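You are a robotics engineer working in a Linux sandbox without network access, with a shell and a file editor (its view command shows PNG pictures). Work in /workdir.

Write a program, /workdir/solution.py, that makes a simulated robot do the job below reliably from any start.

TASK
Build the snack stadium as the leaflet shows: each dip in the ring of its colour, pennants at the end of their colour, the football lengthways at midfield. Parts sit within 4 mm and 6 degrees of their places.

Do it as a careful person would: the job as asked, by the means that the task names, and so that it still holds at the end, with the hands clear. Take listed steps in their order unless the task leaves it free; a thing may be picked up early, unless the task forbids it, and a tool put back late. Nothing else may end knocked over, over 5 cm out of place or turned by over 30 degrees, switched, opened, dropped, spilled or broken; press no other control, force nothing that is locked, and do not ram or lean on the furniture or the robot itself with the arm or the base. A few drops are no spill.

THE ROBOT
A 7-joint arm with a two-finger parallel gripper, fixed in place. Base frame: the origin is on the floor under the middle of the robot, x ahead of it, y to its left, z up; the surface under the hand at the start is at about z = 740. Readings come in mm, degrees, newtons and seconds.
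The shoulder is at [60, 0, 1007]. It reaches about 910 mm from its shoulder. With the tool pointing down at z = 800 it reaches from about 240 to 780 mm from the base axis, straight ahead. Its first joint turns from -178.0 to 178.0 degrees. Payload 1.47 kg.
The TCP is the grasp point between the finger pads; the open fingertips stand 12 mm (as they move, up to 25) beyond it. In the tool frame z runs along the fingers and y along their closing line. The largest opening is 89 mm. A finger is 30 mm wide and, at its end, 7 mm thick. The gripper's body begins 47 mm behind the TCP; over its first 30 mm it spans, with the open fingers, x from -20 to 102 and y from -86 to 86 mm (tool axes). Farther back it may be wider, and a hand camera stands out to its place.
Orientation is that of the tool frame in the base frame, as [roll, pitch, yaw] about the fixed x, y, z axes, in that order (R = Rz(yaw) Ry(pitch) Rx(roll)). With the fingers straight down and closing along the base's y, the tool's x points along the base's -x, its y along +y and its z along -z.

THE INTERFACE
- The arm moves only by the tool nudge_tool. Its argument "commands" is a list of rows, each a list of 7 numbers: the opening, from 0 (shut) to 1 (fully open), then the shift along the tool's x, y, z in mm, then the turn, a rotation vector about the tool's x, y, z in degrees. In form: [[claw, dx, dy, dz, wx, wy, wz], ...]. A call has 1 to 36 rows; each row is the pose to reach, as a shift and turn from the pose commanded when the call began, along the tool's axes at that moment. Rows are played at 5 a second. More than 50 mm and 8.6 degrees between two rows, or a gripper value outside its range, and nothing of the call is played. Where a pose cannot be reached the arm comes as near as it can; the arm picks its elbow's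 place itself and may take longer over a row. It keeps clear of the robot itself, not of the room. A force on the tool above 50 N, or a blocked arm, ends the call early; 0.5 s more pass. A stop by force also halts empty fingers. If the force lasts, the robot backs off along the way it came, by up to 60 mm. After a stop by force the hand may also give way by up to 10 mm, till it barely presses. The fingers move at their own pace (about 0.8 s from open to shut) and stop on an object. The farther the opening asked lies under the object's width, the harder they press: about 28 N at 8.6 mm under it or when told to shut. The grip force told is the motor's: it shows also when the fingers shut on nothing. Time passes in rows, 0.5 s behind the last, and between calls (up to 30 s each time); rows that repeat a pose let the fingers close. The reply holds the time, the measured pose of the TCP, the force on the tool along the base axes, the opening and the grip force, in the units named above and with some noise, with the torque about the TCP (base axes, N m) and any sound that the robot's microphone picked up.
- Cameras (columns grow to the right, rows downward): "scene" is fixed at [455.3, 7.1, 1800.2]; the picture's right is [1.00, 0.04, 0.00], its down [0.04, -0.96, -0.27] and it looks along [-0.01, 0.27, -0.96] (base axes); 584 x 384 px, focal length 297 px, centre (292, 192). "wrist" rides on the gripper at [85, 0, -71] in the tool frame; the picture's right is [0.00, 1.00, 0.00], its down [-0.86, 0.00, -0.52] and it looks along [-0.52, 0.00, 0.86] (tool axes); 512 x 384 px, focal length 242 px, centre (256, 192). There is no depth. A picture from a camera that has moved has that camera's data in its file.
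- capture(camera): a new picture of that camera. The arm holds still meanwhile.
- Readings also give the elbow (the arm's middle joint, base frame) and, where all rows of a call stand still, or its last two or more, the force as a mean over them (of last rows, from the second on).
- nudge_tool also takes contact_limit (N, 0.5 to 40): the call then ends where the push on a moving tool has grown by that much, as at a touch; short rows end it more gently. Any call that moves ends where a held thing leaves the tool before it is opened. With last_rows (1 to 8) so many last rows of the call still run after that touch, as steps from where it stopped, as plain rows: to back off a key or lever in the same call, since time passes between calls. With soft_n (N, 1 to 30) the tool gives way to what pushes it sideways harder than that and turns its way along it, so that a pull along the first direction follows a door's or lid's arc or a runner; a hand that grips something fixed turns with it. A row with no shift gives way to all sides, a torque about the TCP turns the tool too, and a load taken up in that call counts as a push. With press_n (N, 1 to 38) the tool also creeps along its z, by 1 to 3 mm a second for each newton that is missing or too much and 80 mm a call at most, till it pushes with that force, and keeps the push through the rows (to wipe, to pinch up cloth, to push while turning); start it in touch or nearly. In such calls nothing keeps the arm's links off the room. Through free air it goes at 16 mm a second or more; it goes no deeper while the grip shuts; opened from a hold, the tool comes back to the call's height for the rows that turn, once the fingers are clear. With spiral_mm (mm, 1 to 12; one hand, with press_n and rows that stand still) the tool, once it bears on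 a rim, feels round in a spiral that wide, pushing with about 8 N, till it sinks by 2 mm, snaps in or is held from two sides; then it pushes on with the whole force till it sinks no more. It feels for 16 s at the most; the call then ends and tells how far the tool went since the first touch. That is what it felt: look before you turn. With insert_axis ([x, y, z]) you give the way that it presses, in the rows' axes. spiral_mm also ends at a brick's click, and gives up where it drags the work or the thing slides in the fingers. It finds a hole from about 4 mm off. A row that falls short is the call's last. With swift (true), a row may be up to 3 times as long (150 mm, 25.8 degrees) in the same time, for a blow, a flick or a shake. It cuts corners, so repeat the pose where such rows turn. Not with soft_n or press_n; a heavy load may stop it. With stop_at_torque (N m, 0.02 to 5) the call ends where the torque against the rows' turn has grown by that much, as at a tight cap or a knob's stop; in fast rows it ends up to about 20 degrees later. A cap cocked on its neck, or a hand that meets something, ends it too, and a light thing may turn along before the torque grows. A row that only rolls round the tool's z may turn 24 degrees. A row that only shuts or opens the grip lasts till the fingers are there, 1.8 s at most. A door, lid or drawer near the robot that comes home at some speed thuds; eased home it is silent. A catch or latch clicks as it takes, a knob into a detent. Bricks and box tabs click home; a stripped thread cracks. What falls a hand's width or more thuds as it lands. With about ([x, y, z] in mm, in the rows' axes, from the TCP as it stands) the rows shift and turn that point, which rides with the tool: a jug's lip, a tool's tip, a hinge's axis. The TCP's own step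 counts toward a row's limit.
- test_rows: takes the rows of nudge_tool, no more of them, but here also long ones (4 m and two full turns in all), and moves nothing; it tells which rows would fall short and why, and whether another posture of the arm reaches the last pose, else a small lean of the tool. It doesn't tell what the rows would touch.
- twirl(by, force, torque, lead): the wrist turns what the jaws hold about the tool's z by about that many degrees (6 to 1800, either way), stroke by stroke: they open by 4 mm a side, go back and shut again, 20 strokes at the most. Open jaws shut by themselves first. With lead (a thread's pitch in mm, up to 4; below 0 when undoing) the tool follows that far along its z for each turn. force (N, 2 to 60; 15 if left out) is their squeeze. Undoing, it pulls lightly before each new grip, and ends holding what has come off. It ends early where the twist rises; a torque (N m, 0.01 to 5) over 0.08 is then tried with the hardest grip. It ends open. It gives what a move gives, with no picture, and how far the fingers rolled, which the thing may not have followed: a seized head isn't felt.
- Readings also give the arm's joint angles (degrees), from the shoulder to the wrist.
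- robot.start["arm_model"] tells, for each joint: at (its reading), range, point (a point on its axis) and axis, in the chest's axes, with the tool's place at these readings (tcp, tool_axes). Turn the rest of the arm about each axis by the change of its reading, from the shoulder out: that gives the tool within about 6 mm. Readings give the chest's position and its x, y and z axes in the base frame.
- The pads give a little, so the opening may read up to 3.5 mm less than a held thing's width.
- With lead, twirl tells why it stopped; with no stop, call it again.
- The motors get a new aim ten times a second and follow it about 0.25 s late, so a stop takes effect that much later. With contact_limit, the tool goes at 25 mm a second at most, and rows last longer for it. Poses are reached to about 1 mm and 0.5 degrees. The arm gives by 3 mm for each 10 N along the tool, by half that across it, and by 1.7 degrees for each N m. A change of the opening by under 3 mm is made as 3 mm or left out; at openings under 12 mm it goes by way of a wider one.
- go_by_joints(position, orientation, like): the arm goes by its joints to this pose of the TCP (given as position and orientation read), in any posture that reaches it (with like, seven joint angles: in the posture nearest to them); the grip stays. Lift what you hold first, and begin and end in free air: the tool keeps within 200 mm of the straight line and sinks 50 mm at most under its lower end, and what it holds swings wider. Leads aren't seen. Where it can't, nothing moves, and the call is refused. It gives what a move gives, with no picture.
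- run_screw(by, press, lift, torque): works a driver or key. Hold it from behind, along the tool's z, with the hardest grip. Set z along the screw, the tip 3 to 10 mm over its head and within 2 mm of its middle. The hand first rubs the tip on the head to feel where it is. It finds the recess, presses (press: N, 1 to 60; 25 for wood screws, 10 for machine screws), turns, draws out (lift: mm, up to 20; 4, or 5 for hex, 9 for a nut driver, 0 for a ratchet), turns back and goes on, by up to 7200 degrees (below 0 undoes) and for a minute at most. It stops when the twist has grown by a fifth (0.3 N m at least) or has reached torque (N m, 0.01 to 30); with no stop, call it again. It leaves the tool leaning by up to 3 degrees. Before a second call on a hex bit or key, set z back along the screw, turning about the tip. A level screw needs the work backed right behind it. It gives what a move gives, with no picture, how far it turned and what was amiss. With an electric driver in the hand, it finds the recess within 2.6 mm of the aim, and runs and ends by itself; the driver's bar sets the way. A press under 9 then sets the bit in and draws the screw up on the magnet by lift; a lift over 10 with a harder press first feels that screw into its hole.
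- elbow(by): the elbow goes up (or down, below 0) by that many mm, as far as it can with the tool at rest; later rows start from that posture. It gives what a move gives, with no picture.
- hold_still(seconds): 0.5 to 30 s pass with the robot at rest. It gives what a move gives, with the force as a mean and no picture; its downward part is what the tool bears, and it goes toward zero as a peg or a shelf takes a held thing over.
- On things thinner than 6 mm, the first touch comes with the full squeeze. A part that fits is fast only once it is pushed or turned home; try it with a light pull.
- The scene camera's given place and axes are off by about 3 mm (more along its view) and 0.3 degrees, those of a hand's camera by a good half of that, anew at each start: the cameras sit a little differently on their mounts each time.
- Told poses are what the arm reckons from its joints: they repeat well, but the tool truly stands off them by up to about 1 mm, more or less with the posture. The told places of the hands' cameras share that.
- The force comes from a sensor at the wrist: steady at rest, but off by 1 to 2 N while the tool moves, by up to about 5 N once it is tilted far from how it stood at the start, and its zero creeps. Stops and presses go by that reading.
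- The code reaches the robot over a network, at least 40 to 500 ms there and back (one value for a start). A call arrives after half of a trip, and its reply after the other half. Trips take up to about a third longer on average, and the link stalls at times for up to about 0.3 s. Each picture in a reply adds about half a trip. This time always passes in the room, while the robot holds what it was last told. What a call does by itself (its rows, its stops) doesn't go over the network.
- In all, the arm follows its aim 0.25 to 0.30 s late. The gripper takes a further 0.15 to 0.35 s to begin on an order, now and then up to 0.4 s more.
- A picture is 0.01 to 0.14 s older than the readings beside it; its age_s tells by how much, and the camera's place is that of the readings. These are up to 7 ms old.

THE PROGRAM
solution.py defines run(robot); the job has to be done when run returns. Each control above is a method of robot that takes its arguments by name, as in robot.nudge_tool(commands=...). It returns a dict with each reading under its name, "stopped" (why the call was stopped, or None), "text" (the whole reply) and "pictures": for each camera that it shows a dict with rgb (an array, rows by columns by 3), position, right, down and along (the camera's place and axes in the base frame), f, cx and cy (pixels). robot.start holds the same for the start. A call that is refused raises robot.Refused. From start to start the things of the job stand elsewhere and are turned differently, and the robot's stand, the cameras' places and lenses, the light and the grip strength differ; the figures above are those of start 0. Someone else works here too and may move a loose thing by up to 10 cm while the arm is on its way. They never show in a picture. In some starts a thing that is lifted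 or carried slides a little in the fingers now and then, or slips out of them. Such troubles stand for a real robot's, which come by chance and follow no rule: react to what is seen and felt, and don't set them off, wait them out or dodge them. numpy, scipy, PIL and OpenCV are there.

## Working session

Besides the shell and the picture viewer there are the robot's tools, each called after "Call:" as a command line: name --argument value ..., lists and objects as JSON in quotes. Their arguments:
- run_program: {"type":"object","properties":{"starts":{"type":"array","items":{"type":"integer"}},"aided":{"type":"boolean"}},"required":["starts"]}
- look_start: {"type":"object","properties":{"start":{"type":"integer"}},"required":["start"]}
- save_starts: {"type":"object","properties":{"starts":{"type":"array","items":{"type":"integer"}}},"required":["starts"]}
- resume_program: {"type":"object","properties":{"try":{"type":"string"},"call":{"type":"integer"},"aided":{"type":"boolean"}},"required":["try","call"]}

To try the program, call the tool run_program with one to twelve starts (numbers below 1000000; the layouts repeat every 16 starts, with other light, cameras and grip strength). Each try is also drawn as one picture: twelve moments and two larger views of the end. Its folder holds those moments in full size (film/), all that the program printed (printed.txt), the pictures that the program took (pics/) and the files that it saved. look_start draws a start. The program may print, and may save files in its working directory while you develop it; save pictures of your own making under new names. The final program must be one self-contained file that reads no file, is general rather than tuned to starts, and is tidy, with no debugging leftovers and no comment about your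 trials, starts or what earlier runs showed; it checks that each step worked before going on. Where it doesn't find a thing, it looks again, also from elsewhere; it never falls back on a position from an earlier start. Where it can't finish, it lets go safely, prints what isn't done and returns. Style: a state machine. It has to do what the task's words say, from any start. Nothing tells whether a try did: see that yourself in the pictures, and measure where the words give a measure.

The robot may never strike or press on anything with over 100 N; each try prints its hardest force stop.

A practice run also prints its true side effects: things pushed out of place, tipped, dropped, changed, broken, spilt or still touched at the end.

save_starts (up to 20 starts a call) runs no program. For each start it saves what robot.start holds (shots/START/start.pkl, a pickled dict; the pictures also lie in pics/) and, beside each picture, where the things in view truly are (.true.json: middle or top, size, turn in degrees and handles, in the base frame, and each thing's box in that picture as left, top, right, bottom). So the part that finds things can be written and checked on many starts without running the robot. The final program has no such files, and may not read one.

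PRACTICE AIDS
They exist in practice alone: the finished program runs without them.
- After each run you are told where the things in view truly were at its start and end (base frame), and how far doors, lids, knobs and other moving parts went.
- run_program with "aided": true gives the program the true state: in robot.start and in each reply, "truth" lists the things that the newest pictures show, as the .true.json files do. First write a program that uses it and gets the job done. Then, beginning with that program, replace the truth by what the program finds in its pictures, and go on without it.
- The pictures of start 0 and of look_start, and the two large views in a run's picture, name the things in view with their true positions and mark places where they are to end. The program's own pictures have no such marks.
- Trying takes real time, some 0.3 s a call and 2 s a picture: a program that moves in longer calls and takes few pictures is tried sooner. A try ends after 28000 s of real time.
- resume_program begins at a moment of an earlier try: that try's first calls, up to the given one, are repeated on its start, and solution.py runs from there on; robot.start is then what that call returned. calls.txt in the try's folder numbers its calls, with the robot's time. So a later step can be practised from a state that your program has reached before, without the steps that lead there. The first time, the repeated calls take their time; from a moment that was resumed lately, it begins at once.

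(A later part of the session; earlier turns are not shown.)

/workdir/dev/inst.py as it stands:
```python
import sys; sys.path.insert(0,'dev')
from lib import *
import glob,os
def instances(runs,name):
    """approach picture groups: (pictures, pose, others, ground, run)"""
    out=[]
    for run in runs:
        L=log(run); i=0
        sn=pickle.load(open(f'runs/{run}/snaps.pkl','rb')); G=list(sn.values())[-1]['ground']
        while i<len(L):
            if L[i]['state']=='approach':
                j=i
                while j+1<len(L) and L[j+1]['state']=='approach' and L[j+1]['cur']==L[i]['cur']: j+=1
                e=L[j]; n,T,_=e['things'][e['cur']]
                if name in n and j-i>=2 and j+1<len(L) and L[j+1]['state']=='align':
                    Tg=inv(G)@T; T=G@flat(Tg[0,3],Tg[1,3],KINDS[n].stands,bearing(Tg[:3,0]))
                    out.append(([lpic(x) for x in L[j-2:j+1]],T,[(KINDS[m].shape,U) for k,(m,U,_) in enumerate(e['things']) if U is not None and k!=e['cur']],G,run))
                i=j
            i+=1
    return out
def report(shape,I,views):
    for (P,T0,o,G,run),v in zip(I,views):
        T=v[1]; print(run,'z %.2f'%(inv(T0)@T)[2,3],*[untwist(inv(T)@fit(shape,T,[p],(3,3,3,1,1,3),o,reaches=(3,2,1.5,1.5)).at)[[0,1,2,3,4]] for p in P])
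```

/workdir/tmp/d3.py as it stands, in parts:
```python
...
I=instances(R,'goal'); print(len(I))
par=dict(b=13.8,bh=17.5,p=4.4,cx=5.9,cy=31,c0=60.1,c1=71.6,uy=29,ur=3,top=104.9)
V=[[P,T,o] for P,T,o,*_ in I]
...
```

View /workdir/tmp/o.png

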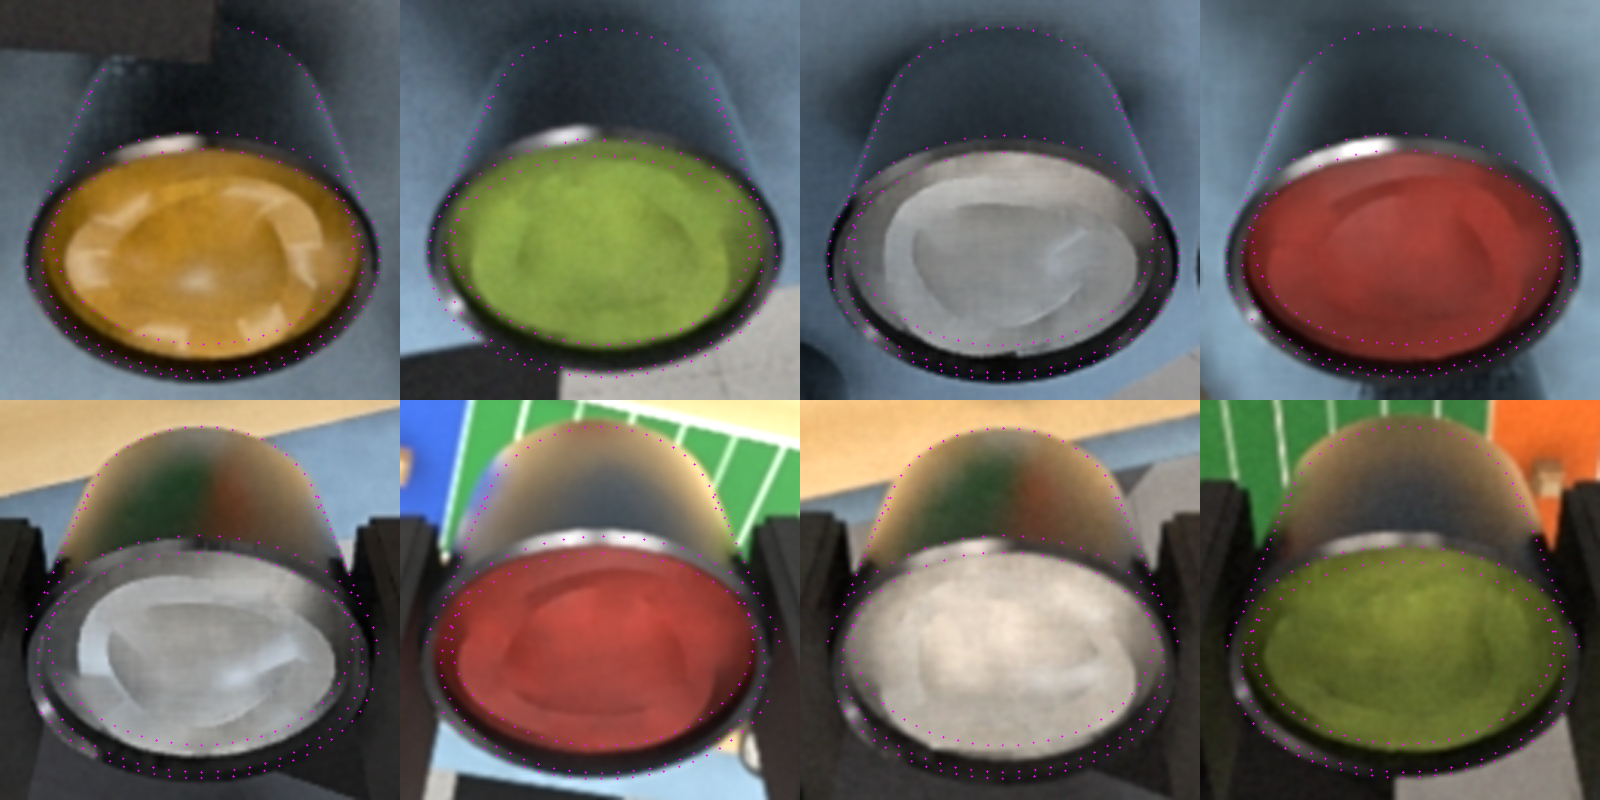

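```bash
cd /workdir && sed -i "s/par=dict(b=13.8,bh=17.5,p=4.4,cx=5.9,cy=31,c0=60.1,c1=71.6,uy=29,ur=3,top=104.9)/par=dict(b=13.81,bh=17.52,p=4.43,cx=5.91,cy=31.07,c0=60.13,c1=71.57,uy=29,ur=3.01,top=104.93)/" tmp/d3.py && python tmp/d3.py
```

```text
4
med 0.23 n 1957 b=13.90(0.03) bh=16.97(0.21) p=3.71(2.24) cx=5.90(0.02) cy=31.93(0.07) c0=60.02(0.33) c1=70.01(0.19) uy=29.27(0.05) ur=2.90(0.02) top=103.22(0.17)
015_start0 z -0.00 [-0.04  0.26 -0.07 -0.    0.03] [ 0.04 -0.14 -0.3   0.09  0.03] [-0.35 -0.08 -0.32  0.14  0.  ]
015_start0 z -0.05 [ 0.07  0.19 -0.68  0.23 -0.01] [ 0.1   0.15 -0.61  0.15 -0.05] [-0.01  0.24 -0.15  0.3  -0.05]
015_start1 z 0.16 [-0.1  -0.14  0.31  0.07 -0.11] [ 0.02 -0.07  0.15  0.16  0.08] [-0.04 -0.2   0.59 -0.07  0.03]
015_start1 z 0.12 [ 0.04 -0.11  0.7   0.2  -0.01] [ 0.2  -0.21  0.62 -0.05 -0.07] [-0.09  0.05 -0.07  0.18  0.18]
2
med 0.14 n 300 a=35.45(0.09) b=21.68(0.05) zc=17.87(0.22)
015_start0 z 0.07 [ 0.11  0.02  0.15 -0.    0.  ] [ 0.04 -0.06  0.15  0.   -0.01] [-0.13  0.05  0.08 -0.    0.04]
015_start1 z -0.08 [-0.5  -0.13 -0.14  0.   -0.01] [-0.1   0.01 -0.18 -0.    0.06] [-0.03  0.04 -0.1  -0.   -0.  ]
```

View /workdir/tmp/o.png

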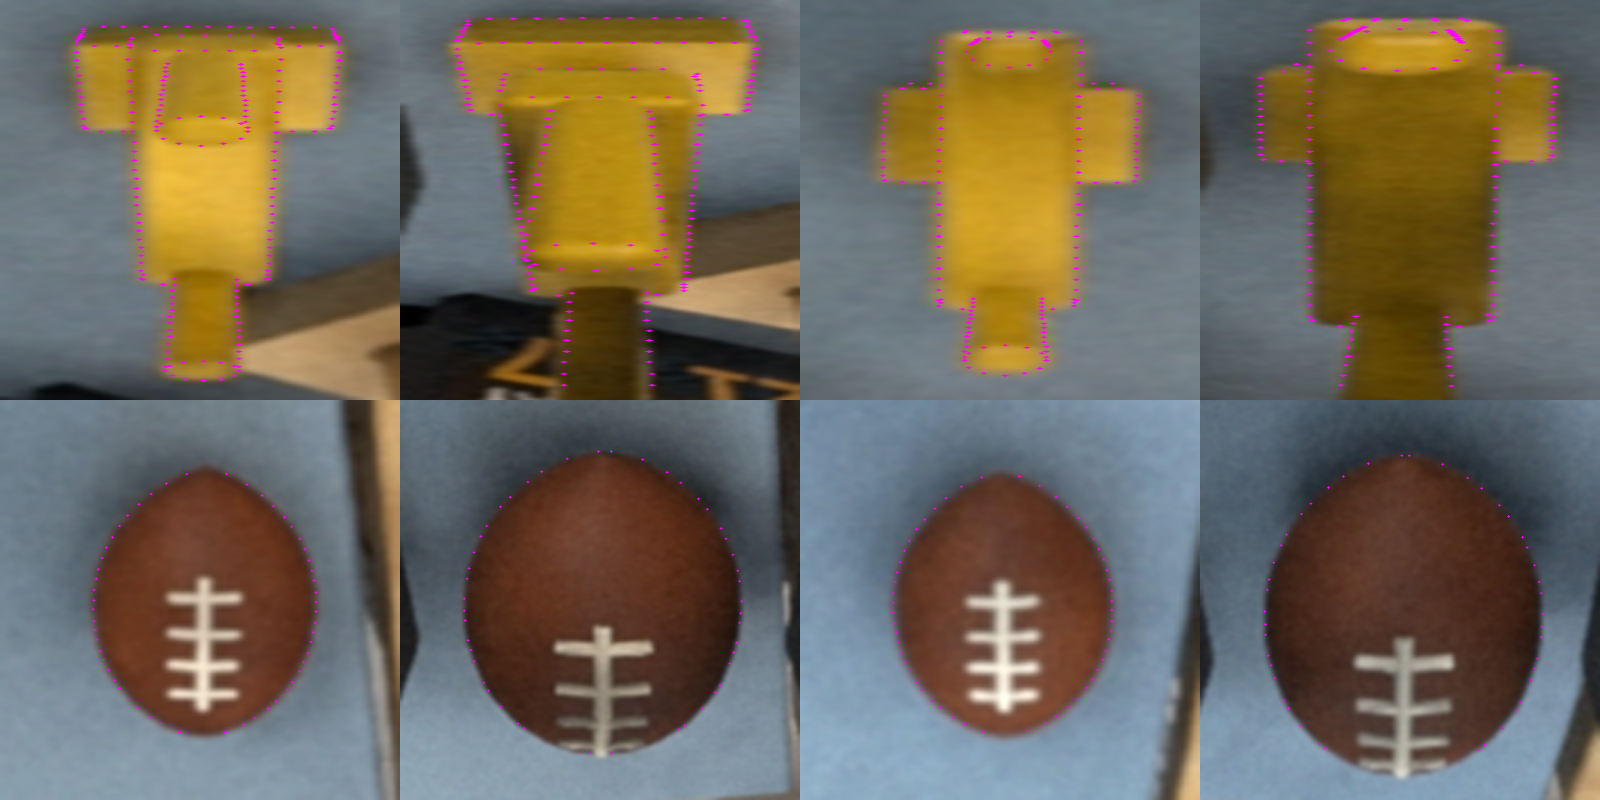

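```bash
cd /workdir; wc -l src/*.py; cat src/_head.py src/a_geometry.py src/b_shapes.py
```

```text
   11 src/_head.py
   64 src/a_geometry.py
  268 src/b_shapes.py
  256 src/c_vision.py
   84 src/d_parts.py
  127 src/e_world.py
  121 src/f_arm.py
   61 src/g_plan.py
  429 src/h_job.py
 1421 total
"""Builds the snack stadium of the leaflet."""

from dataclasses import dataclass, field
from enum import Enum, auto
from functools import cached_property, lru_cache

import cv2
import numpy as np
from scipy.optimize import least_squares
from scipy.spatial import ConvexHull
from scipy.spatial.transform import Rotation
# ---------------------------------------------------------------- geometry

UP = np.array([0.0, 0.0, 1.0])
inv = np.linalg.inv
norm = np.linalg.norm


def pose(position=(0, 0, 0), rotation=np.eye(3)):
    T = np.eye(4)
    T[:3, :3], T[:3, 3] = rotation, position
    return T


def shift(x, y, z):
    return pose((x, y, z))


def turn(axis, degrees):
    return pose(rotation=Rotation.from_euler(axis, degrees, degrees=True).as_matrix())


def flat(x, y, z, yaw):
    return shift(x, y, z) @ turn("z", yaw)


def twist(step):
    """The pose of six numbers: a shift in mm and a rotation vector in degrees."""
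    return pose(step[:3], Rotation.from_rotvec(step[3:], degrees=True).as_matrix())


def untwist(T):
    return np.r_[T[:3, 3], Rotation.from_matrix(T[:3, :3]).as_rotvec(degrees=True)]


def apply(T, points):
    return np.asarray(points, float) @ T[:3, :3].T + T[:3, 3]


def unit(v):
    return v / np.maximum(norm(v, axis=-1, keepdims=True), 1e-9)


def wrap(degrees):
    return (degrees + 180) % 360 - 180


def bearing(v):
    return np.degrees(np.arctan2(v[1], v[0]))


def swing(a, b):
    """The smallest turn that takes direction a to direction b."""
    axis = np.cross(a, b)
    return twist(np.r_[0, 0, 0, unit(axis) * np.degrees(np.arctan2(norm(axis), a @ b))])


def about(point, T):
    return shift(*point) @ T @ shift(*-np.asarray(point, float))


def gap(A, B):
    """Distance in mm and angle in degrees between two poses."""
    step = untwist(inv(A) @ B)
    return norm(step[:3]), norm(step[3:])
# ---------------------------------------------------------------- shapes

def rectangle(hx, hy, z, x=0, y=0):
    return np.array([(x + a * hx, y + b * hy, z) for a, b in ((1, 1), (-1, 1), (-1, -1), (1, -1))], float)


def circle(r, z, x=0, y=0, n=16):
    a = np.arange(n) * 2 * np.pi / n
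    return np.c_[x + r * np.cos(a), y + r * np.sin(a), np.full(n, z)]


def lattice(*axes):
    return np.stack(np.meshgrid(*axes, indexing="ij"), -1).reshape(-1, len(axes)).astype(float)


def span(low, high, step):
    return np.linspace(low, high, int(np.ceil((high - low) / step)) + 1)


class Shape:
    """A rigid thing in its own frame: edges to look for, convex solids, and spots of known paint."""

    def __init__(self, spacing=2.5):
        self.spacing = spacing
        self.points = self.directions = self.corners = np.zeros((0, 3))
        self.lathes, self.solids, self.spots = [], [], []

    def edges(self, points, directions):
        self.points = np.r_[self.points, points]
        self.directions = np.r_[self.directions, unit(np.broadcast_to(directions, points.shape))]

    def line(self, a, b):
        length = norm(b - a)
        rim = min(2.0, 0.3 * length)
        self.edges(a + unit(b - a) * span(rim, length - rim, self.spacing)[:, None], b - a)

    def loop(self, corners):
        for a, b in zip(corners, np.roll(corners, -1, 0)):
            self.line(a, b)

    def ring(self, r, z, x=0, y=0):
        points = circle(r, z, x, y, max(12, int(6.3 * r / self.spacing)))
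        self.edges(points, np.cross(UP, points - (x, y, z)))

    def solid(self, *corners):
        corners = np.concatenate(corners)
        self.solids.append((corners, np.unique(ConvexHull(corners).equations.round(4), axis=0)))
        self.corners = np.r_[self.corners, corners]

    def cage(self, a, b):
        self.loop(a)
        self.loop(b)
        for p, q in zip(a, b):
            self.line(p, q)

    def box(self, hx, hy, z0, z1, x=0, y=0, edges=True):
        ends = rectangle(hx, hy, z0, x, y), rectangle(hx, hy, z1, x, y)
        self.solid(*ends)
        if edges:
            self.cage(*ends)

    def lathe(self, radii, heights, frame=np.eye(4)):
        """A convex body of revolution about the frame's z; its edges depend on the viewpoint."""
        z = span(heights[0], heights[-1], self.spacing)
        r = np.interp(z, heights, radii)
        self.lathes.append((frame, (r[1:] + r[:-1]) / 2, (z[1:] + z[:-1]) / 2, np.diff(r) / np.diff(z)))
        self.solid(*(apply(frame, circle(0.97 * a, b, n=12)) for a, b in list(zip(radii, heights))))

    def paint(self, name, xs, ys, zs, weight=1.0):
        """Spots that show this paint, or with a negative weight spots that must not."""
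        self.spots.append((name, lattice(xs, ys, zs), weight))

    @cached_property
    def skin(self):
        """Points all over the solids' faces."""
        points = []
        for corners, _ in self.solids:
            for a, b, c in corners[ConvexHull(corners).simplices]:
                n = int(max(norm(b - a), norm(c - a), norm(c - b)) / 6) + 1
                u, v = lattice(range(n + 1), range(n + 1)).T / n
                points.append((a + np.outer(u, b - a) + np.outer(v, c - a))[u + v < 1.001])
        points = np.concatenate(points)
        return points[np.unique(np.round(points / 3), axis=0, return_index=True)[1]]

    def depth(self, points):
        """How deep each point lies inside the solids; below 0 outside."""
        return np.max([-(points @ planes[:, :3].T + planes[:, 3]).max(1) for _, planes in self.solids], 0)

    def outline(self, eye):
        """Edge points and their directions for an eye given in the thing's frame."""
        points, directions = [self.points], [self.directions]
        for frame, r, z, slope in self.lathes:
            e = apply(inv(frame), eye)
            cosine = (r + slope * (e[2] - z)) / max(np.hypot(e[0], e[1]), 1e-6)
            keep = abs(cosine) < 1
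            for side in (1, -1):
                a = np.arctan2(e[1], e[0]) + side * np.arccos(cosine[keep])
                p = np.c_[r[keep] * np.cos(a), r[keep] * np.sin(a), z[keep]]
                points.append(apply(frame, p))
                directions.append(unit(np.cross(np.c_[np.cos(a), np.sin(a), -slope[keep]], e - p)) @ frame[:3, :3].T)
        return np.concatenate(points), np.concatenate(directions)


DECK = 12.0
RINGS = {"red": (-62, 74), "green": (62, 74), "yellow": (-62, -74), "white": (62, -74)}
CORNERS = [(-150, 110), (150, 110), (150, -110), (-150, -110)]
GOAL_PEGS = [(-113, 0), (113, 0)]
TOWER_HEIGHT, WALL_HEIGHT = 75.0, 58.0


def board_shape():
    s = Shape(4)
    s.box(169.4, 129.5, 0, DECK - 0.3, edges=False)
    s.loop(rectangle(169.4, 129.5, DECK - 0.3))
    s.loop(rectangle(132.5, 39.4, DECK + 0.55))
    for colour, (x, y) in RINGS.items():
        s.solid(circle(27.5, DECK, x, y), circle(27.5, DECK + 6, x, y))
        s.paint(colour, span(x - 12, x + 12, 8), span(y - 12, y + 12, 8), [DECK], 0.5)
    for places, half, top, height in ((CORNERS, 6.05, 4.25, 30.3), (GOAL_PEGS, 5.05, 3.2, 12.4)):
        for x, y in places:
            foot, neck, head = (rectangle(w, w, DECK + z, x, y) for w, z in ((half, 0), (half, height - 3.2), (top, height)))
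            s.solid(foot, neck, head)
            s.cage(foot, neck)
    s.paint("grass", span(-83, 83, 18.5), span(-30, 30, 10), [DECK])
    s.paint("blue", [-125, -100], span(-30, 30, 6), [DECK])
    s.paint("orange", [125, 100], span(-30, 30, 6), [DECK])
    s.paint("wood", span(-120, 120, 10), [-116, 116], [DECK])
    return s


def dip_shape(colour):
    s = Shape()
    s.lathe([19.7, 25], [0, 35.5])
    s.ring(19.7, 0)
    s.ring(25, 35.5)
    s.ring(22.2, 35.5)
    s.paint(colour, span(-12, 12, 4), span(-12, 12, 4), [35.5])
    return s


def goal_shape():
    s = Shape()
    s.box(14, 14, 0, 17.5)
    s.box(4.5, 4.5, 17.5, 60)
    s.box(6, 31, 60, 71.5)
    for y in (-29, 29):
        s.lathe([3, 3], [71.5, 105], shift(0, y, 0))
        s.ring(3, 105, 0, y)
    s.paint("yellow", [-3, 0, 3], span(-28, 28, 3), [71.5])
    s.paint("yellow", [-11, 11], span(-11, 11, 3), [17.5], 0.5)
    return s


def football_shape():
    s = Shape()
    t = np.sin(np.linspace(-1.4, 1.4, 11))
    s.lathe(21.7 * (1 - abs(t) ** 2.23) ** 0.73, 35.7 * t, shift(0, 0, 17.4) @ turn("y", 90))
    s.paint("brown", span(-16, 16, 4), [-14, -11, 11, 14], [30], 0.6)
    s.paint("brown", [-27, -24, 24, 27], [-3, 0, 3], [28], 0.4)
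    return s


def tower_shape():
    s = Shape()
    side = np.array([(18, -18, 0), (18, -3.55, 0), (11, -3.55, 0), (11, 3.55, 0), (18, 3.55, 0)])
    section = np.concatenate([apply(turn("z", a), side) for a in (0, 90, 180, 270)])
    s.cage(section, section + UP * TOWER_HEIGHT)
    s.ring(6.4, TOWER_HEIGHT)
    s.box(11, 11, 0, TOWER_HEIGHT, edges=False)
    for x, y in lattice([-10.775, 10.775], [-10.775, 10.775]):
        s.box(7.225, 7.225, 0, TOWER_HEIGHT, x, y, edges=False)
    s.paint("slate", [-15, -11, -8, 8, 11, 15], [-15, -11, -8, 8, 11, 15], [TOWER_HEIGHT])
    return s


def wall_shape(half):
    s = Shape()
    s.box(half, 3, 0, WALL_HEIGHT)
    s.paint("wood", span(3 - half, half - 3, 2), [0], [WALL_HEIGHT])
    s.paint("wood", np.r_[span(-half - 20, -half - 3, 2), span(half + 3, half + 20, 2)], [0], [WALL_HEIGHT], -0.5)
    return s


def scoreboard_shape():
    s = Shape()
    section = np.array([(0, 11, 0), (0, 11, 54), (0, -11, 54), (0, -11, 0),
                        (0, -3.7, 0), (0, -3.7, 14), (0, 3.7, 14), (0, 3.7, 0)])
    s.cage(section - (45, 0, 0), section + (45, 0, 0))
    s.box(45, 11, 14, 54, edges=False)
    for y in (-7.35, 7.35):
        s.box(45, 3.65, 0, 14, 0, y, edges=False)
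    s.paint("black", span(-40, 40, 4), span(-7, 7, 3.5), [54])
    return s


def pennant_shape(colour):
    """The flag points along x."""
    s = Shape(2)
    s.lathe([5.9, 5.9], [1, 57])
    s.lathe([6.1, 6.1], [57, 87.5])
    s.ring(6.1, 57)
    s.ring(6.1, 87.5)
    flag = np.array([(6, 0, 57), (49, 0, 71.5), (6, 0, 87.5)])
    s.solid(flag + (0, 1, 0), flag - (0, 1, 0))
    for y in (-1, 1):
        s.line(flag[0] + (0, y, 0), flag[1] + (0, y, 0))
        s.line(flag[1] + (0, y, 0), flag[2] + (0, y, 0))
    s.paint("wood", [-2, 0, 2], [-2, 0, 2], [89])
    s.paint(colour, span(8, 40, 2), [0], [72])
    s.paint(colour, span(8, 20, 2), [0], [65], 0.5)
    s.paint(colour, span(8, 20, 2), [0], [79], 0.5)
    return s


HOLDER_HOLES = [-63, -21, 21, 63]


def holder_shape():
    s = Shape(4)
    s.box(82, 22, 0, 28)
    s.paint("wood", span(-76, 76, 6), [-16, -10, 10, 16], [28])
    s.paint("wood", span(-76, 76, 6), [-34, 34], [28], -0.3)
    s.paint("wood", [-94, 94], span(-16, 16, 4), [28], -0.3)
    return s


def leaflet_shape():
    s = Shape(8)
    sheet = apply(turn("x", 60), rectangle(210, 148.5, 0, 0, 148.5))
    s.loop(sheet)
    s.solid(sheet, sheet[:2] * (1, 1, 0))
    for up in span(15, 280, 45):
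        s.paint("paper", span(-195, 195, 15), [up * 0.5], [up * 0.866])
    for up in span(15, 280, 90):
        s.paint("paper", [-235, 235], [up * 0.5], [up * 0.866], -0.5)
    s.paint("paper", span(-195, 195, 15), [-15], [0], -2)
    return s


def fingertip(opening):
    """How far the fingertips stand beyond the TCP."""
    return np.sqrt(3025 - (opening / 2 - 9) ** 2) - 29.9


def fingers_shape(opening):
    """Fingers and their links in the tool frame."""
    s = Shape(5)
    tip, pad = fingertip(opening), opening / 2
    elbow = np.interp(opening, [12, 89], [58, 86]), np.interp(opening, [12, 50, 89], [-42, -50, -68])
    for side in (1, -1):
        def level(half, y0, y1, z):
            return rectangle(half, (y1 - y0) / 2, z, 0, side * (y0 + y1) / 2)
        s.solid(level(15, pad, pad + 7, tip), level(15, pad, pad + 7, tip - 13))
        s.solid(level(15, pad, pad + 13, tip - 13), level(15, pad, pad + 13, tip - 40))
        s.solid(level(15, pad + 2, pad + 13, tip - 40), level(15, pad + 2, pad + 33, tip - 58), level(15, pad + 2, pad + 33, tip - 68))
        s.solid(level(8, pad + 20, pad + 33, tip - 56), level(8, 30, elbow[0], elbow[1] + 4), level(8, 30, elbow[0], elbow[1] - 15))
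    return s


@lru_cache(None)
def hand_shape(opening):
    """Fingers, body, wrist and camera in the tool frame."""
    s = fingers_shape(opening)
    s.box(21, 50, -78, -47, edges=False)
    s.box(47, 50, -150, -78, -9, edges=False)
    s.box(48, 48, -200, -150, edges=False)
    s.box(17, 14, -98, -65, 91, edges=False)
    return s
```

```bash
cd /workdir; cat src/c_vision.py src/d_parts.py
```

```text
# ---------------------------------------------------------------- vision

PAINTS = {"red": (138, 52, 44), "green": (122, 141, 62), "yellow": (193, 150, 43), "white": (208, 202, 191),
          "grass": (57, 116, 61), "blue": (50, 78, 147), "orange": (205, 101, 41), "wood": (193, 166, 121),
          "brown": (100, 58, 38), "slate": (87, 89, 89), "black": (57, 55, 54), "paper": (172, 170, 158)}


def tint(rgb):
    """Two ratios of colour, which light and shade hardly change, and the brightness."""
    r, g, b = np.log(np.moveaxis(np.asarray(rgb, np.float32), -1, 0).clip(0) + 15)
    return r - g, b - g, (r + g + b) / 3


def likeness(tints, paint):
    red, blue, light = tint(PAINTS[paint])
    widths = 0.07 + 0.2 * abs(red), 0.07 + 0.3 * abs(blue), 0.45
    return np.exp(-0.5 * sum(((a - b) / w) ** 2 for a, b, w in zip(tints, (red, blue, light), widths)))


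class Picture:
    """A picture with its camera's pose; one from the wrist also knows where the hand was."""

    def __init__(self, shot, mount=np.eye(4), tool=None, opening=None):
        axes = Rotation.from_matrix(np.c_[shot["right"], shot["down"], shot["along"]]).as_matrix()
        self.camera = pose(shot["position"], axes) @ mount
        self.lens = np.array([[shot["f"], 0, shot["cx"] - 0.5], [0, shot["f"], shot["cy"] - 0.5], [0, 0, 1]])
        self.image = cv2.GaussianBlur(np.asarray(shot["rgb"], np.float32), (0, 0), 0.6)
        self.tool = tool
        self.fingers = [] if tool is None else [(fingers_shape(round(opening)), tool)]
        self.clear = np.zeros(self.image.shape[:2], np.float32)
        self.clear[2:-2, 2:-2] = 1
        for shape, at in self.fingers:
            for corners, _ in shape.solids:
                cv2.fillConvexPoly(self.clear, cv2.convexHull(self.project(apply(at, corners)).round().astype(np.int32)), 0)
            self.clear[366:] = 0
        self.clear = cv2.erode(self.clear, np.ones((5, 5)))

    @property
    def eye(self):
        return self.camera[:3, 3]

    def project(self, points):
        q = apply(inv(self.camera), points) @ self.lens.T
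        return q[..., :2] / np.maximum(q[..., 2:], 1.0)

    def inside(self, uv):
        return (uv > 4).all(-1) & (uv[..., 0] < self.image.shape[1] - 5) & (uv[..., 1] < (364 if self.fingers else 379))

    def plan_view(self, source, corner, cell, size, z):
        """Source, laid onto a level grid at height z; columns run along x and rows along y."""
        grid = np.array([[cell, 0, corner[0]], [0, cell, corner[1]], [0, 0, z], [0, 0, 1]])
        return cv2.warpPerspective(source, self.lens @ inv(self.camera)[:3] @ grid, tuple(size),
                                   flags=cv2.INTER_LINEAR | cv2.WARP_INVERSE_MAP)


def sample(image, uv):
    uv = uv.astype(np.float32)
    return cv2.remap(image, uv[..., 0], uv[..., 1], cv2.INTER_CUBIC, borderMode=cv2.BORDER_REPLICATE)


def hidden(points, eye, bodies, margin):
    """Which points lie behind the solids of the bodies, each grown by margin."""
    result = np.zeros(len(points), bool)
    for shape, at in bodies:
        p, e = apply(inv(at), points), apply(inv(at), eye)
        low, high = shape.corners.min(0), shape.corners.max(0)
        middle = (low + high) / 2 - e
        near = np.flatnonzero(norm(np.cross(unit(p - e), middle), axis=1) < norm(high - low) / 2 + 3)
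        for _, planes in shape.solids if len(near) else ():
            a = p[near] @ planes[:, :3].T + planes[:, 3] - margin
            b = e @ planes[:, :3].T + planes[:, 3] - margin
            t = a / np.where(a == b, 1e-9, a - b)
            result[near] |= np.where(a > b, t, 0).max(1).clip(0) < np.where(a <= b, t, 1).min(1).clip(None, 1)
    return result


def visible_edges(shape, at, picture, others):
    """The thing's edge points that the picture can show: in space, in the picture, and their normals there."""
    points, directions = shape.outline(apply(inv(at), picture.eye))
    points, directions = apply(at, points), directions @ at[:3, :3].T
    uv = picture.project(points)
    along = picture.project(points + 0.1 * directions) - uv
    keep = picture.inside(uv) & (norm(along, axis=1) * norm(points - picture.eye, axis=1) > 0.02 * picture.lens[0, 0])
    keep[keep] = ~hidden(points[keep], picture.eye, [(shape, at)], -0.2)
    keep[keep] = ~hidden(points[keep] + 3 * unit(picture.eye - points[keep]), picture.eye, others + picture.fingers, 0.7)
    return points[keep], uv[keep], unit(along[keep]) @ np.array([[0, 1], [-1, 0]])


def nearest_edges(picture, uv, normals, reach):
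    """Offset along each normal to the likeliest edge within reach, and that edge's strength."""
    steps = np.arange(-reach - 1, reach + 1.01, 0.5)
    across = uv[:, None] + normals[:, None] * steps[:, None]
    along = (normals @ np.array([[0, 1], [-1, 0]]))[:, None]
    profile = sum(sample(picture.image, across + k * along) for k in (-1, 0, 1)) / 3
    slope = norm(profile[:, 2:] - profile[:, :-2], axis=2)
    peaks = (slope[:, 1:-1] >= slope[:, 2:]) & (slope[:, 1:-1] > slope[:, :-2])
    rank = peaks * np.sqrt(slope[:, 1:-1]) * np.exp(-0.7 * (steps[2:-2] / reach) ** 2)
    best, rows = rank.argmax(1) + 1, np.arange(len(uv))
    a, b, c = (slope[rows, best + k] for k in (-1, 0, 1))
    return steps[best + 1] + 0.25 * (a - c) / np.minimum(a - 2 * b + c, -1e-6), b * peaks.any(1)


def seek(shape, start, picture, moves, others=()):
    """Of the start moved by each of the moves (base frame), the pose whose edges lie best on the picture's."""
    points, _, normals = visible_edges(shape, start, picture, list(others))
    if len(points) < 25:
        return start
    chosen = slice(None, None, len(points) // 150 + 1)
    points, normals = points[chosen], normals[chosen]
    uv = picture.project(points @ moves[:, :3, :3].transpose(0, 2, 1) + moves[:, None, :3, 3])
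    along = normals @ np.array([[0, 1], [-1, 0]])
    across, aslant = (norm(sample(picture.image, uv + d) - sample(picture.image, uv - d), axis=2) for d in (normals, along))
    score = ((across - aslant).clip(0) / (across + 15)).mean(1)
    return moves[np.argmax(score - 0.001 * norm(apply(start, (0, 0, 0)) @ (moves[:, :3, :3] - np.eye(3)).transpose(0, 2, 1) + moves[:, :3, 3], axis=1))] @ start


@lru_cache(None)
def scatter(x, y, z, pitch, yaw):
    """A grid of small moves that reaches this far (mm, degrees) each way."""
    steps = [span(-far, far, step) if far else [0] for far, step in ((x, 1), (y, 1), (z, 1), (0, 1), (pitch, 2), (yaw, 2))]
    return np.array([twist(step) for step in lattice(*steps)])


@dataclass
class Fit:
    at: np.ndarray
    support: float = 0.0
    count: int = 0


def fit(shape, start, pictures, spread, others=(), frame=None, reaches=(4, 3, 2, 1.5, 1.5), prior=None):
    """Draw the thing's edges onto those in the pictures.

    Spread tells how far (mm and degrees, along and about the frame's axes) it may be from the prior pose.
    """
    prior = start if prior is None else prior
    frame = prior if frame is None else frame
    stiffness = np.diag(1 / np.square(spread))
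    result = Fit(start)
    for reach in reaches:
        rows, offsets, strengths = [], [], []
        for picture in pictures:
            points, uv, normals = visible_edges(shape, result.at, picture, list(others))
            if len(points) == 0:
                continue
            offset, strength = nearest_edges(picture, uv, normals, reach)
            pull = np.stack([((picture.project(points + 0.01 * axis) - uv) * normals).sum(1) * 100 for axis in frame[:3, :3].T], 1)
            rows.append(np.c_[pull, np.radians(np.cross(apply(inv(frame), points), pull))])
            offsets.append(offset)
            strengths.append(strength)
        if sum(map(len, rows)) < 8:
            return Fit(start)
        J, offset, strength = map(np.concatenate, (rows, offsets, strengths))
        so_far = untwist(inv(frame) @ result.at @ inv(prior) @ frame)
        trust = np.clip((strength - 2) / 12, 0, 1)
        step = np.zeros(6)
        for _ in range(6):
            weight = trust / (1 + ((offset - J @ step) / (0.3 * reach)) ** 2) ** 2 / reach ** 2 * 2
            information = J.T @ (J * weight[:, None])
            step = np.linalg.solve(information + stiffness, J.T @ (weight * offset) - stiffness @ so_far)
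        good = (abs(offset - J @ step) < 0.7) * np.clip((strength - 2) / 6, 0, 1)
        result = Fit(frame @ twist(step) @ inv(frame) @ result.at, good.mean(), len(good))
    return result


def calibrate(pictures, fits):
    """How the wrist camera sits off its told place, from views of one thing out of different directions."""
    def misfit(x):
        mount, thing = twist(x[:6]), fits[0].at @ twist(x[6:])
        terms = [x[:6] / [1.5, 1.5, 1.5, 0.15, 0.15, 0.15]]
        for picture, seen in zip(pictures, fits):
            error = untwist(inv(thing) @ picture.camera @ mount @ inv(picture.camera) @ seen.at)
            terms.append(error / [0.3, 0.3, 0.3, 0.07, 0.07, 0.05])
        return np.concatenate(terms)

    best = least_squares(misfit, np.zeros(12), loss="soft_l1", f_scale=2).x
    return twist(best[:6]), fits[0].at @ twist(best[6:])


def paint_match(shape, at, pictures, others=()):
    """How well the thing's painted spots show their paints, from 0 to 1."""
    total = weights = 0.0
    for paint, spots, weight in shape.spots:
        points, seen = apply(at, spots), []
        for picture in pictures:
            uv = picture.project(points)
            shown = picture.inside(uv) & ~hidden(points + UP, picture.eye, list(others) + picture.fingers, 0.5)
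            if shown.any():
                seen.extend(likeness(tint(sample(picture.image, uv[None, shown])), paint)[0])
        if seen:
            total, weights = total + weight * np.mean(seen), weights + max(weight, 0)
    return total / max(weights, 0.1)


class Sweep:
    """Several pictures laid onto level grids: whatever lies at a grid's height looks the same in all of them."""

    def __init__(self, pictures, middle, half, cell):
        self.pictures, self.cell = pictures, cell
        self.corner = np.asarray(middle[:2]) - half
        self.size = np.full(2, int(2 * half / cell) + 1)
        self.levels = {}

    def level(self, z):
        """Edge directions as doubled angles (two maps), and the pictures' tints with their weights."""
        if z not in self.levels:
            edges, tints, total = 0, [], np.float32(0.2)
            for picture in self.pictures:
                weight = picture.plan_view(picture.clear, self.corner, self.cell, self.size, z)
                fine = picture.plan_view(picture.image, self.corner - self.cell / 4, self.cell / 2, 2 * self.size, z)
                gx, gy = (cv2.Sobel(fine, -1, *order, scale=0.25) for order in ((1, 0), (0, 1)))
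                tensor = np.dstack([(gx * gx - gy * gy).sum(2), 2 * (gx * gy).sum(2), (gx * gx + gy * gy).sum(2)])
                tensor = cv2.GaussianBlur(cv2.resize(tensor, tuple(self.size), interpolation=cv2.INTER_AREA), (3, 3), 0.6)
                edges = edges + tensor[..., :2] * (weight / (tensor[..., 2] + 150))[..., None]
                tints.append((cv2.resize(fine, tuple(self.size), interpolation=cv2.INTER_AREA).astype(np.uint8), weight))
                total = total + weight
            self.levels[z] = edges / total[..., None], tints, total
        return self.levels[z]

    def painted(self, paint, z):
        _, tints, total = self.level(z)
        return sum(likeness(tint(rgb), paint) * weight for rgb, weight in tints) / total

    def correlate(self, source, points, weights):
        cells = np.round(points[:, :2] / self.cell).astype(int)
        radius = abs(cells).max()
        kernel = np.zeros((2 * radius + 1,) * 2, np.float32)
        np.add.at(kernel, (cells[:, 1] + radius, cells[:, 0] + radius), weights)
        return cv2.filter2D(source.astype(np.float32), -1, kernel, borderType=cv2.BORDER_CONSTANT)

    def candidates(self, shape, rest, period, most):
        """The likeliest poses of a thing that lies as in rest, but anywhere and turned by up to period degrees."""
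        points, directions = shape.outline(apply(inv(rest), rest[:3, 3] + 1e4 * UP))
        points, directions = apply(rest, points), directions @ rest[:3, :3].T
        eyes = circle(300, rest[2, 3] + 600, n=5)
        keep = (abs(directions[:, 2]) < 0.3) & (sum(~hidden(points, eye, [(shape, rest)], -1.5) for eye in eyes) >= 4)
        points, doubled = points[keep], 2 * np.arctan2(directions[keep, 1], directions[keep, 0]) + np.pi
        heights = 3 * np.round(points[:, 2] / 3)
        levels, counts = np.unique(heights, return_counts=True)
        levels = levels[counts > 0.25 * counts.max()]
        paints = [(self.painted(paint, 3 * round(apply(rest, spots)[:, 2].mean() / 3)), apply(rest, spots), weight)
                  for paint, spots, weight in shape.spots]
        size = norm(points[:, :2], axis=1).max()
        yaws = span(0, period, np.degrees(2.5 * self.cell / size))[:-1] if period else [0]
        scores = []
        for yaw in yaws:
            turned, angles = apply(turn("z", yaw), points), doubled + 2 * np.radians(yaw)
            edge = sum(self.correlate(self.level(z)[0][..., k], turned[heights == z], wave(angles[heights == z]) / np.isin(heights, levels).sum())
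                       for z in levels for k, wave in enumerate((np.cos, np.sin)))
            colour = sum(self.correlate(source, apply(turn("z", yaw), spots), weight / len(spots)) for source, spots, weight in paints)
            scores.append(edge.clip(0) * colour.clip(0) / sum(max(weight, 0) for *_, weight in paints))
        best, which = np.max(scores, 0), np.argmax(scores, 0)
        rows, columns = np.nonzero((best == cv2.dilate(best, np.ones((9, 9)))) & (best > 0.01))
        order = np.argsort(-best[rows, columns])[:most]
        return [(best[r, c], flat(*self.corner + self.cell * np.array([c, r]), 0, yaws[which[r, c]]) @ rest)
                for r, c in zip(rows[order], columns[order])]
# ---------------------------------------------------------------- parts and their places

FLIP = turn("x", 180)
PADS = (0, 0, 12)


@dataclass(eq=False)
class Grip:
    tool: np.ndarray
    width: float
    cost: float


def grips(width, heights, tilts, yaws=(0,), xs=(0,), cost=0.0):
    """Grips from above, the preferred values first. Tilt raises the camera's side about the closing line."""
    return [Grip(turn("z", yaw) @ shift(x, 0, height) @ FLIP @ about(PADS, turn("y", tilt)), width,
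                 cost + 0.7 * i + 0.6 * j + 0.3 * k + 1.5 * n)
            for i, height in enumerate(heights) for j, tilt in enumerate(tilts)
            for k, x in enumerate(xs) for n, yaw in enumerate(yaws)]


@dataclass(eq=False)
class Kind:
    name: str
    shape: Shape
    period: int                 # it looks the same after this turn; 0 for a round thing
    cell: float = 2             # the grid on which it is searched
    stands: float = 0           # height of its foot over the table as it is supplied
    grips: list = field(default_factory=list)
    entry: float = 0            # how far over its seat it first meets what takes it
    squeeze: float = 12         # how far under its width the jaws are asked to shut
    press: float = 6            # the push that counts as a touch
    wobble: tuple = (0.15, 0.3)  # how freely it turns between the pads, about the tool's x and z

    @property
    def turns(self):
        return [turn("z", angle) for angle in range(0, 360, self.period or 15)]


TILTS = (0, 10, 20, 28, 35, 42, -10, -20)
BOARD = Kind("board", board_shape(), 360, cell=8)
LEAFLET = Kind("leaflet", leaflet_shape(), 360, cell=8)
HOLDER = Kind("pennant holder", holder_shape(), 180, cell=3)
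DIPS = {colour: Kind(colour + " dip", dip_shape(colour), 0, grips=grips(50, (35, 39), (0, 10, 20, 30, -10)),
                     entry=6, squeeze=5, press=4, wobble=(2, 0.1)) for colour in RINGS}
GOAL = Kind("goal post", goal_shape(), 180, entry=12.4,
            grips=grips(12, (73, 79), TILTS, yaws=(90,)) + grips(64, (80, 88), TILTS, cost=5))
FOOTBALL = Kind("football", football_shape(), 180, grips=grips(43.4, (29, 32), (0, 10, 20, 30, -10)),
                entry=1, squeeze=5.4, press=3, wobble=(2, 2))
TOWER = Kind("tower", tower_shape(), 90, grips=grips(36, (66, 73), TILTS), entry=30.3)
LONG_WALL = Kind("long wall", wall_shape(138), 180, cell=3, stands=8, entry=TOWER_HEIGHT,
                 grips=grips(6, (54, 58), (15, 25), xs=(48, 54)) + grips(6, (54, 58), (0,), xs=(55,), cost=1.5))
SHORT_WALL = Kind("short wall", wall_shape(98), 180, cell=3, stands=8, entry=TOWER_HEIGHT,
                  grips=grips(6, (54, 58, 62, 65), (8, 15, 0, 25), xs=(15, 20, 26)))
SCOREBOARD = Kind("scoreboard", scoreboard_shape(), 180, grips=grips(22, (50, 56), TILTS), entry=14)
PENNANTS = {colour: Kind(colour + " pennant", pennant_shape(colour), 360, stands=6, entry=22, wobble=(0.15, 4),
                         grips=grips(12.2, (79, 85), TILTS, yaws=(0, 180))) for colour in ("blue", "orange")}
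WALLS = (LONG_WALL, SHORT_WALL)


@dataclass(eq=False)
class Slot:
    step: int
    kind: Kind
    seat: np.ndarray
    attempts: int = 0

    def __str__(self):
        return "the {} at ({:.0f}, {:.0f}) on the board".format(self.kind.name, *self.seat[:2, 3])


def leaflet_steps():
    """Every part's seat on the board, whose x runs from the blue end to the orange one, in the leaflet's order."""
    slots = [Slot(2, DIPS[colour], shift(x, y, DECK + 0.5)) for colour, (x, y) in RINGS.items()]
    slots += [Slot(3, GOAL, shift(x, y, DECK + 0.5)) for x, y in GOAL_PEGS]
    slots += [Slot(4, FOOTBALL, shift(0, 0, DECK + 0.5))]
    slots += [Slot(5, TOWER, shift(x, y, DECK)) for x, y in CORNERS]
    slots += [Slot(6, LONG_WALL, shift(0, y, DECK)) for y in (110, -110)]
    slots += [Slot(6, SHORT_WALL, flat(x, 0, DECK, 90)) for x in (150, -150)]
    slots += [Slot(7, SCOREBOARD, shift(0, 110, DECK + WALL_HEIGHT - SCOREBOARD.entry))]
    for x, y in CORNERS:
        kind = PENNANTS["orange" if x > 0 else "blue"]
        slots.append(Slot(8, kind, flat(x, y, DECK + TOWER_HEIGHT - kind.entry, 0 if x > 0 else 180)))
    return slots
```

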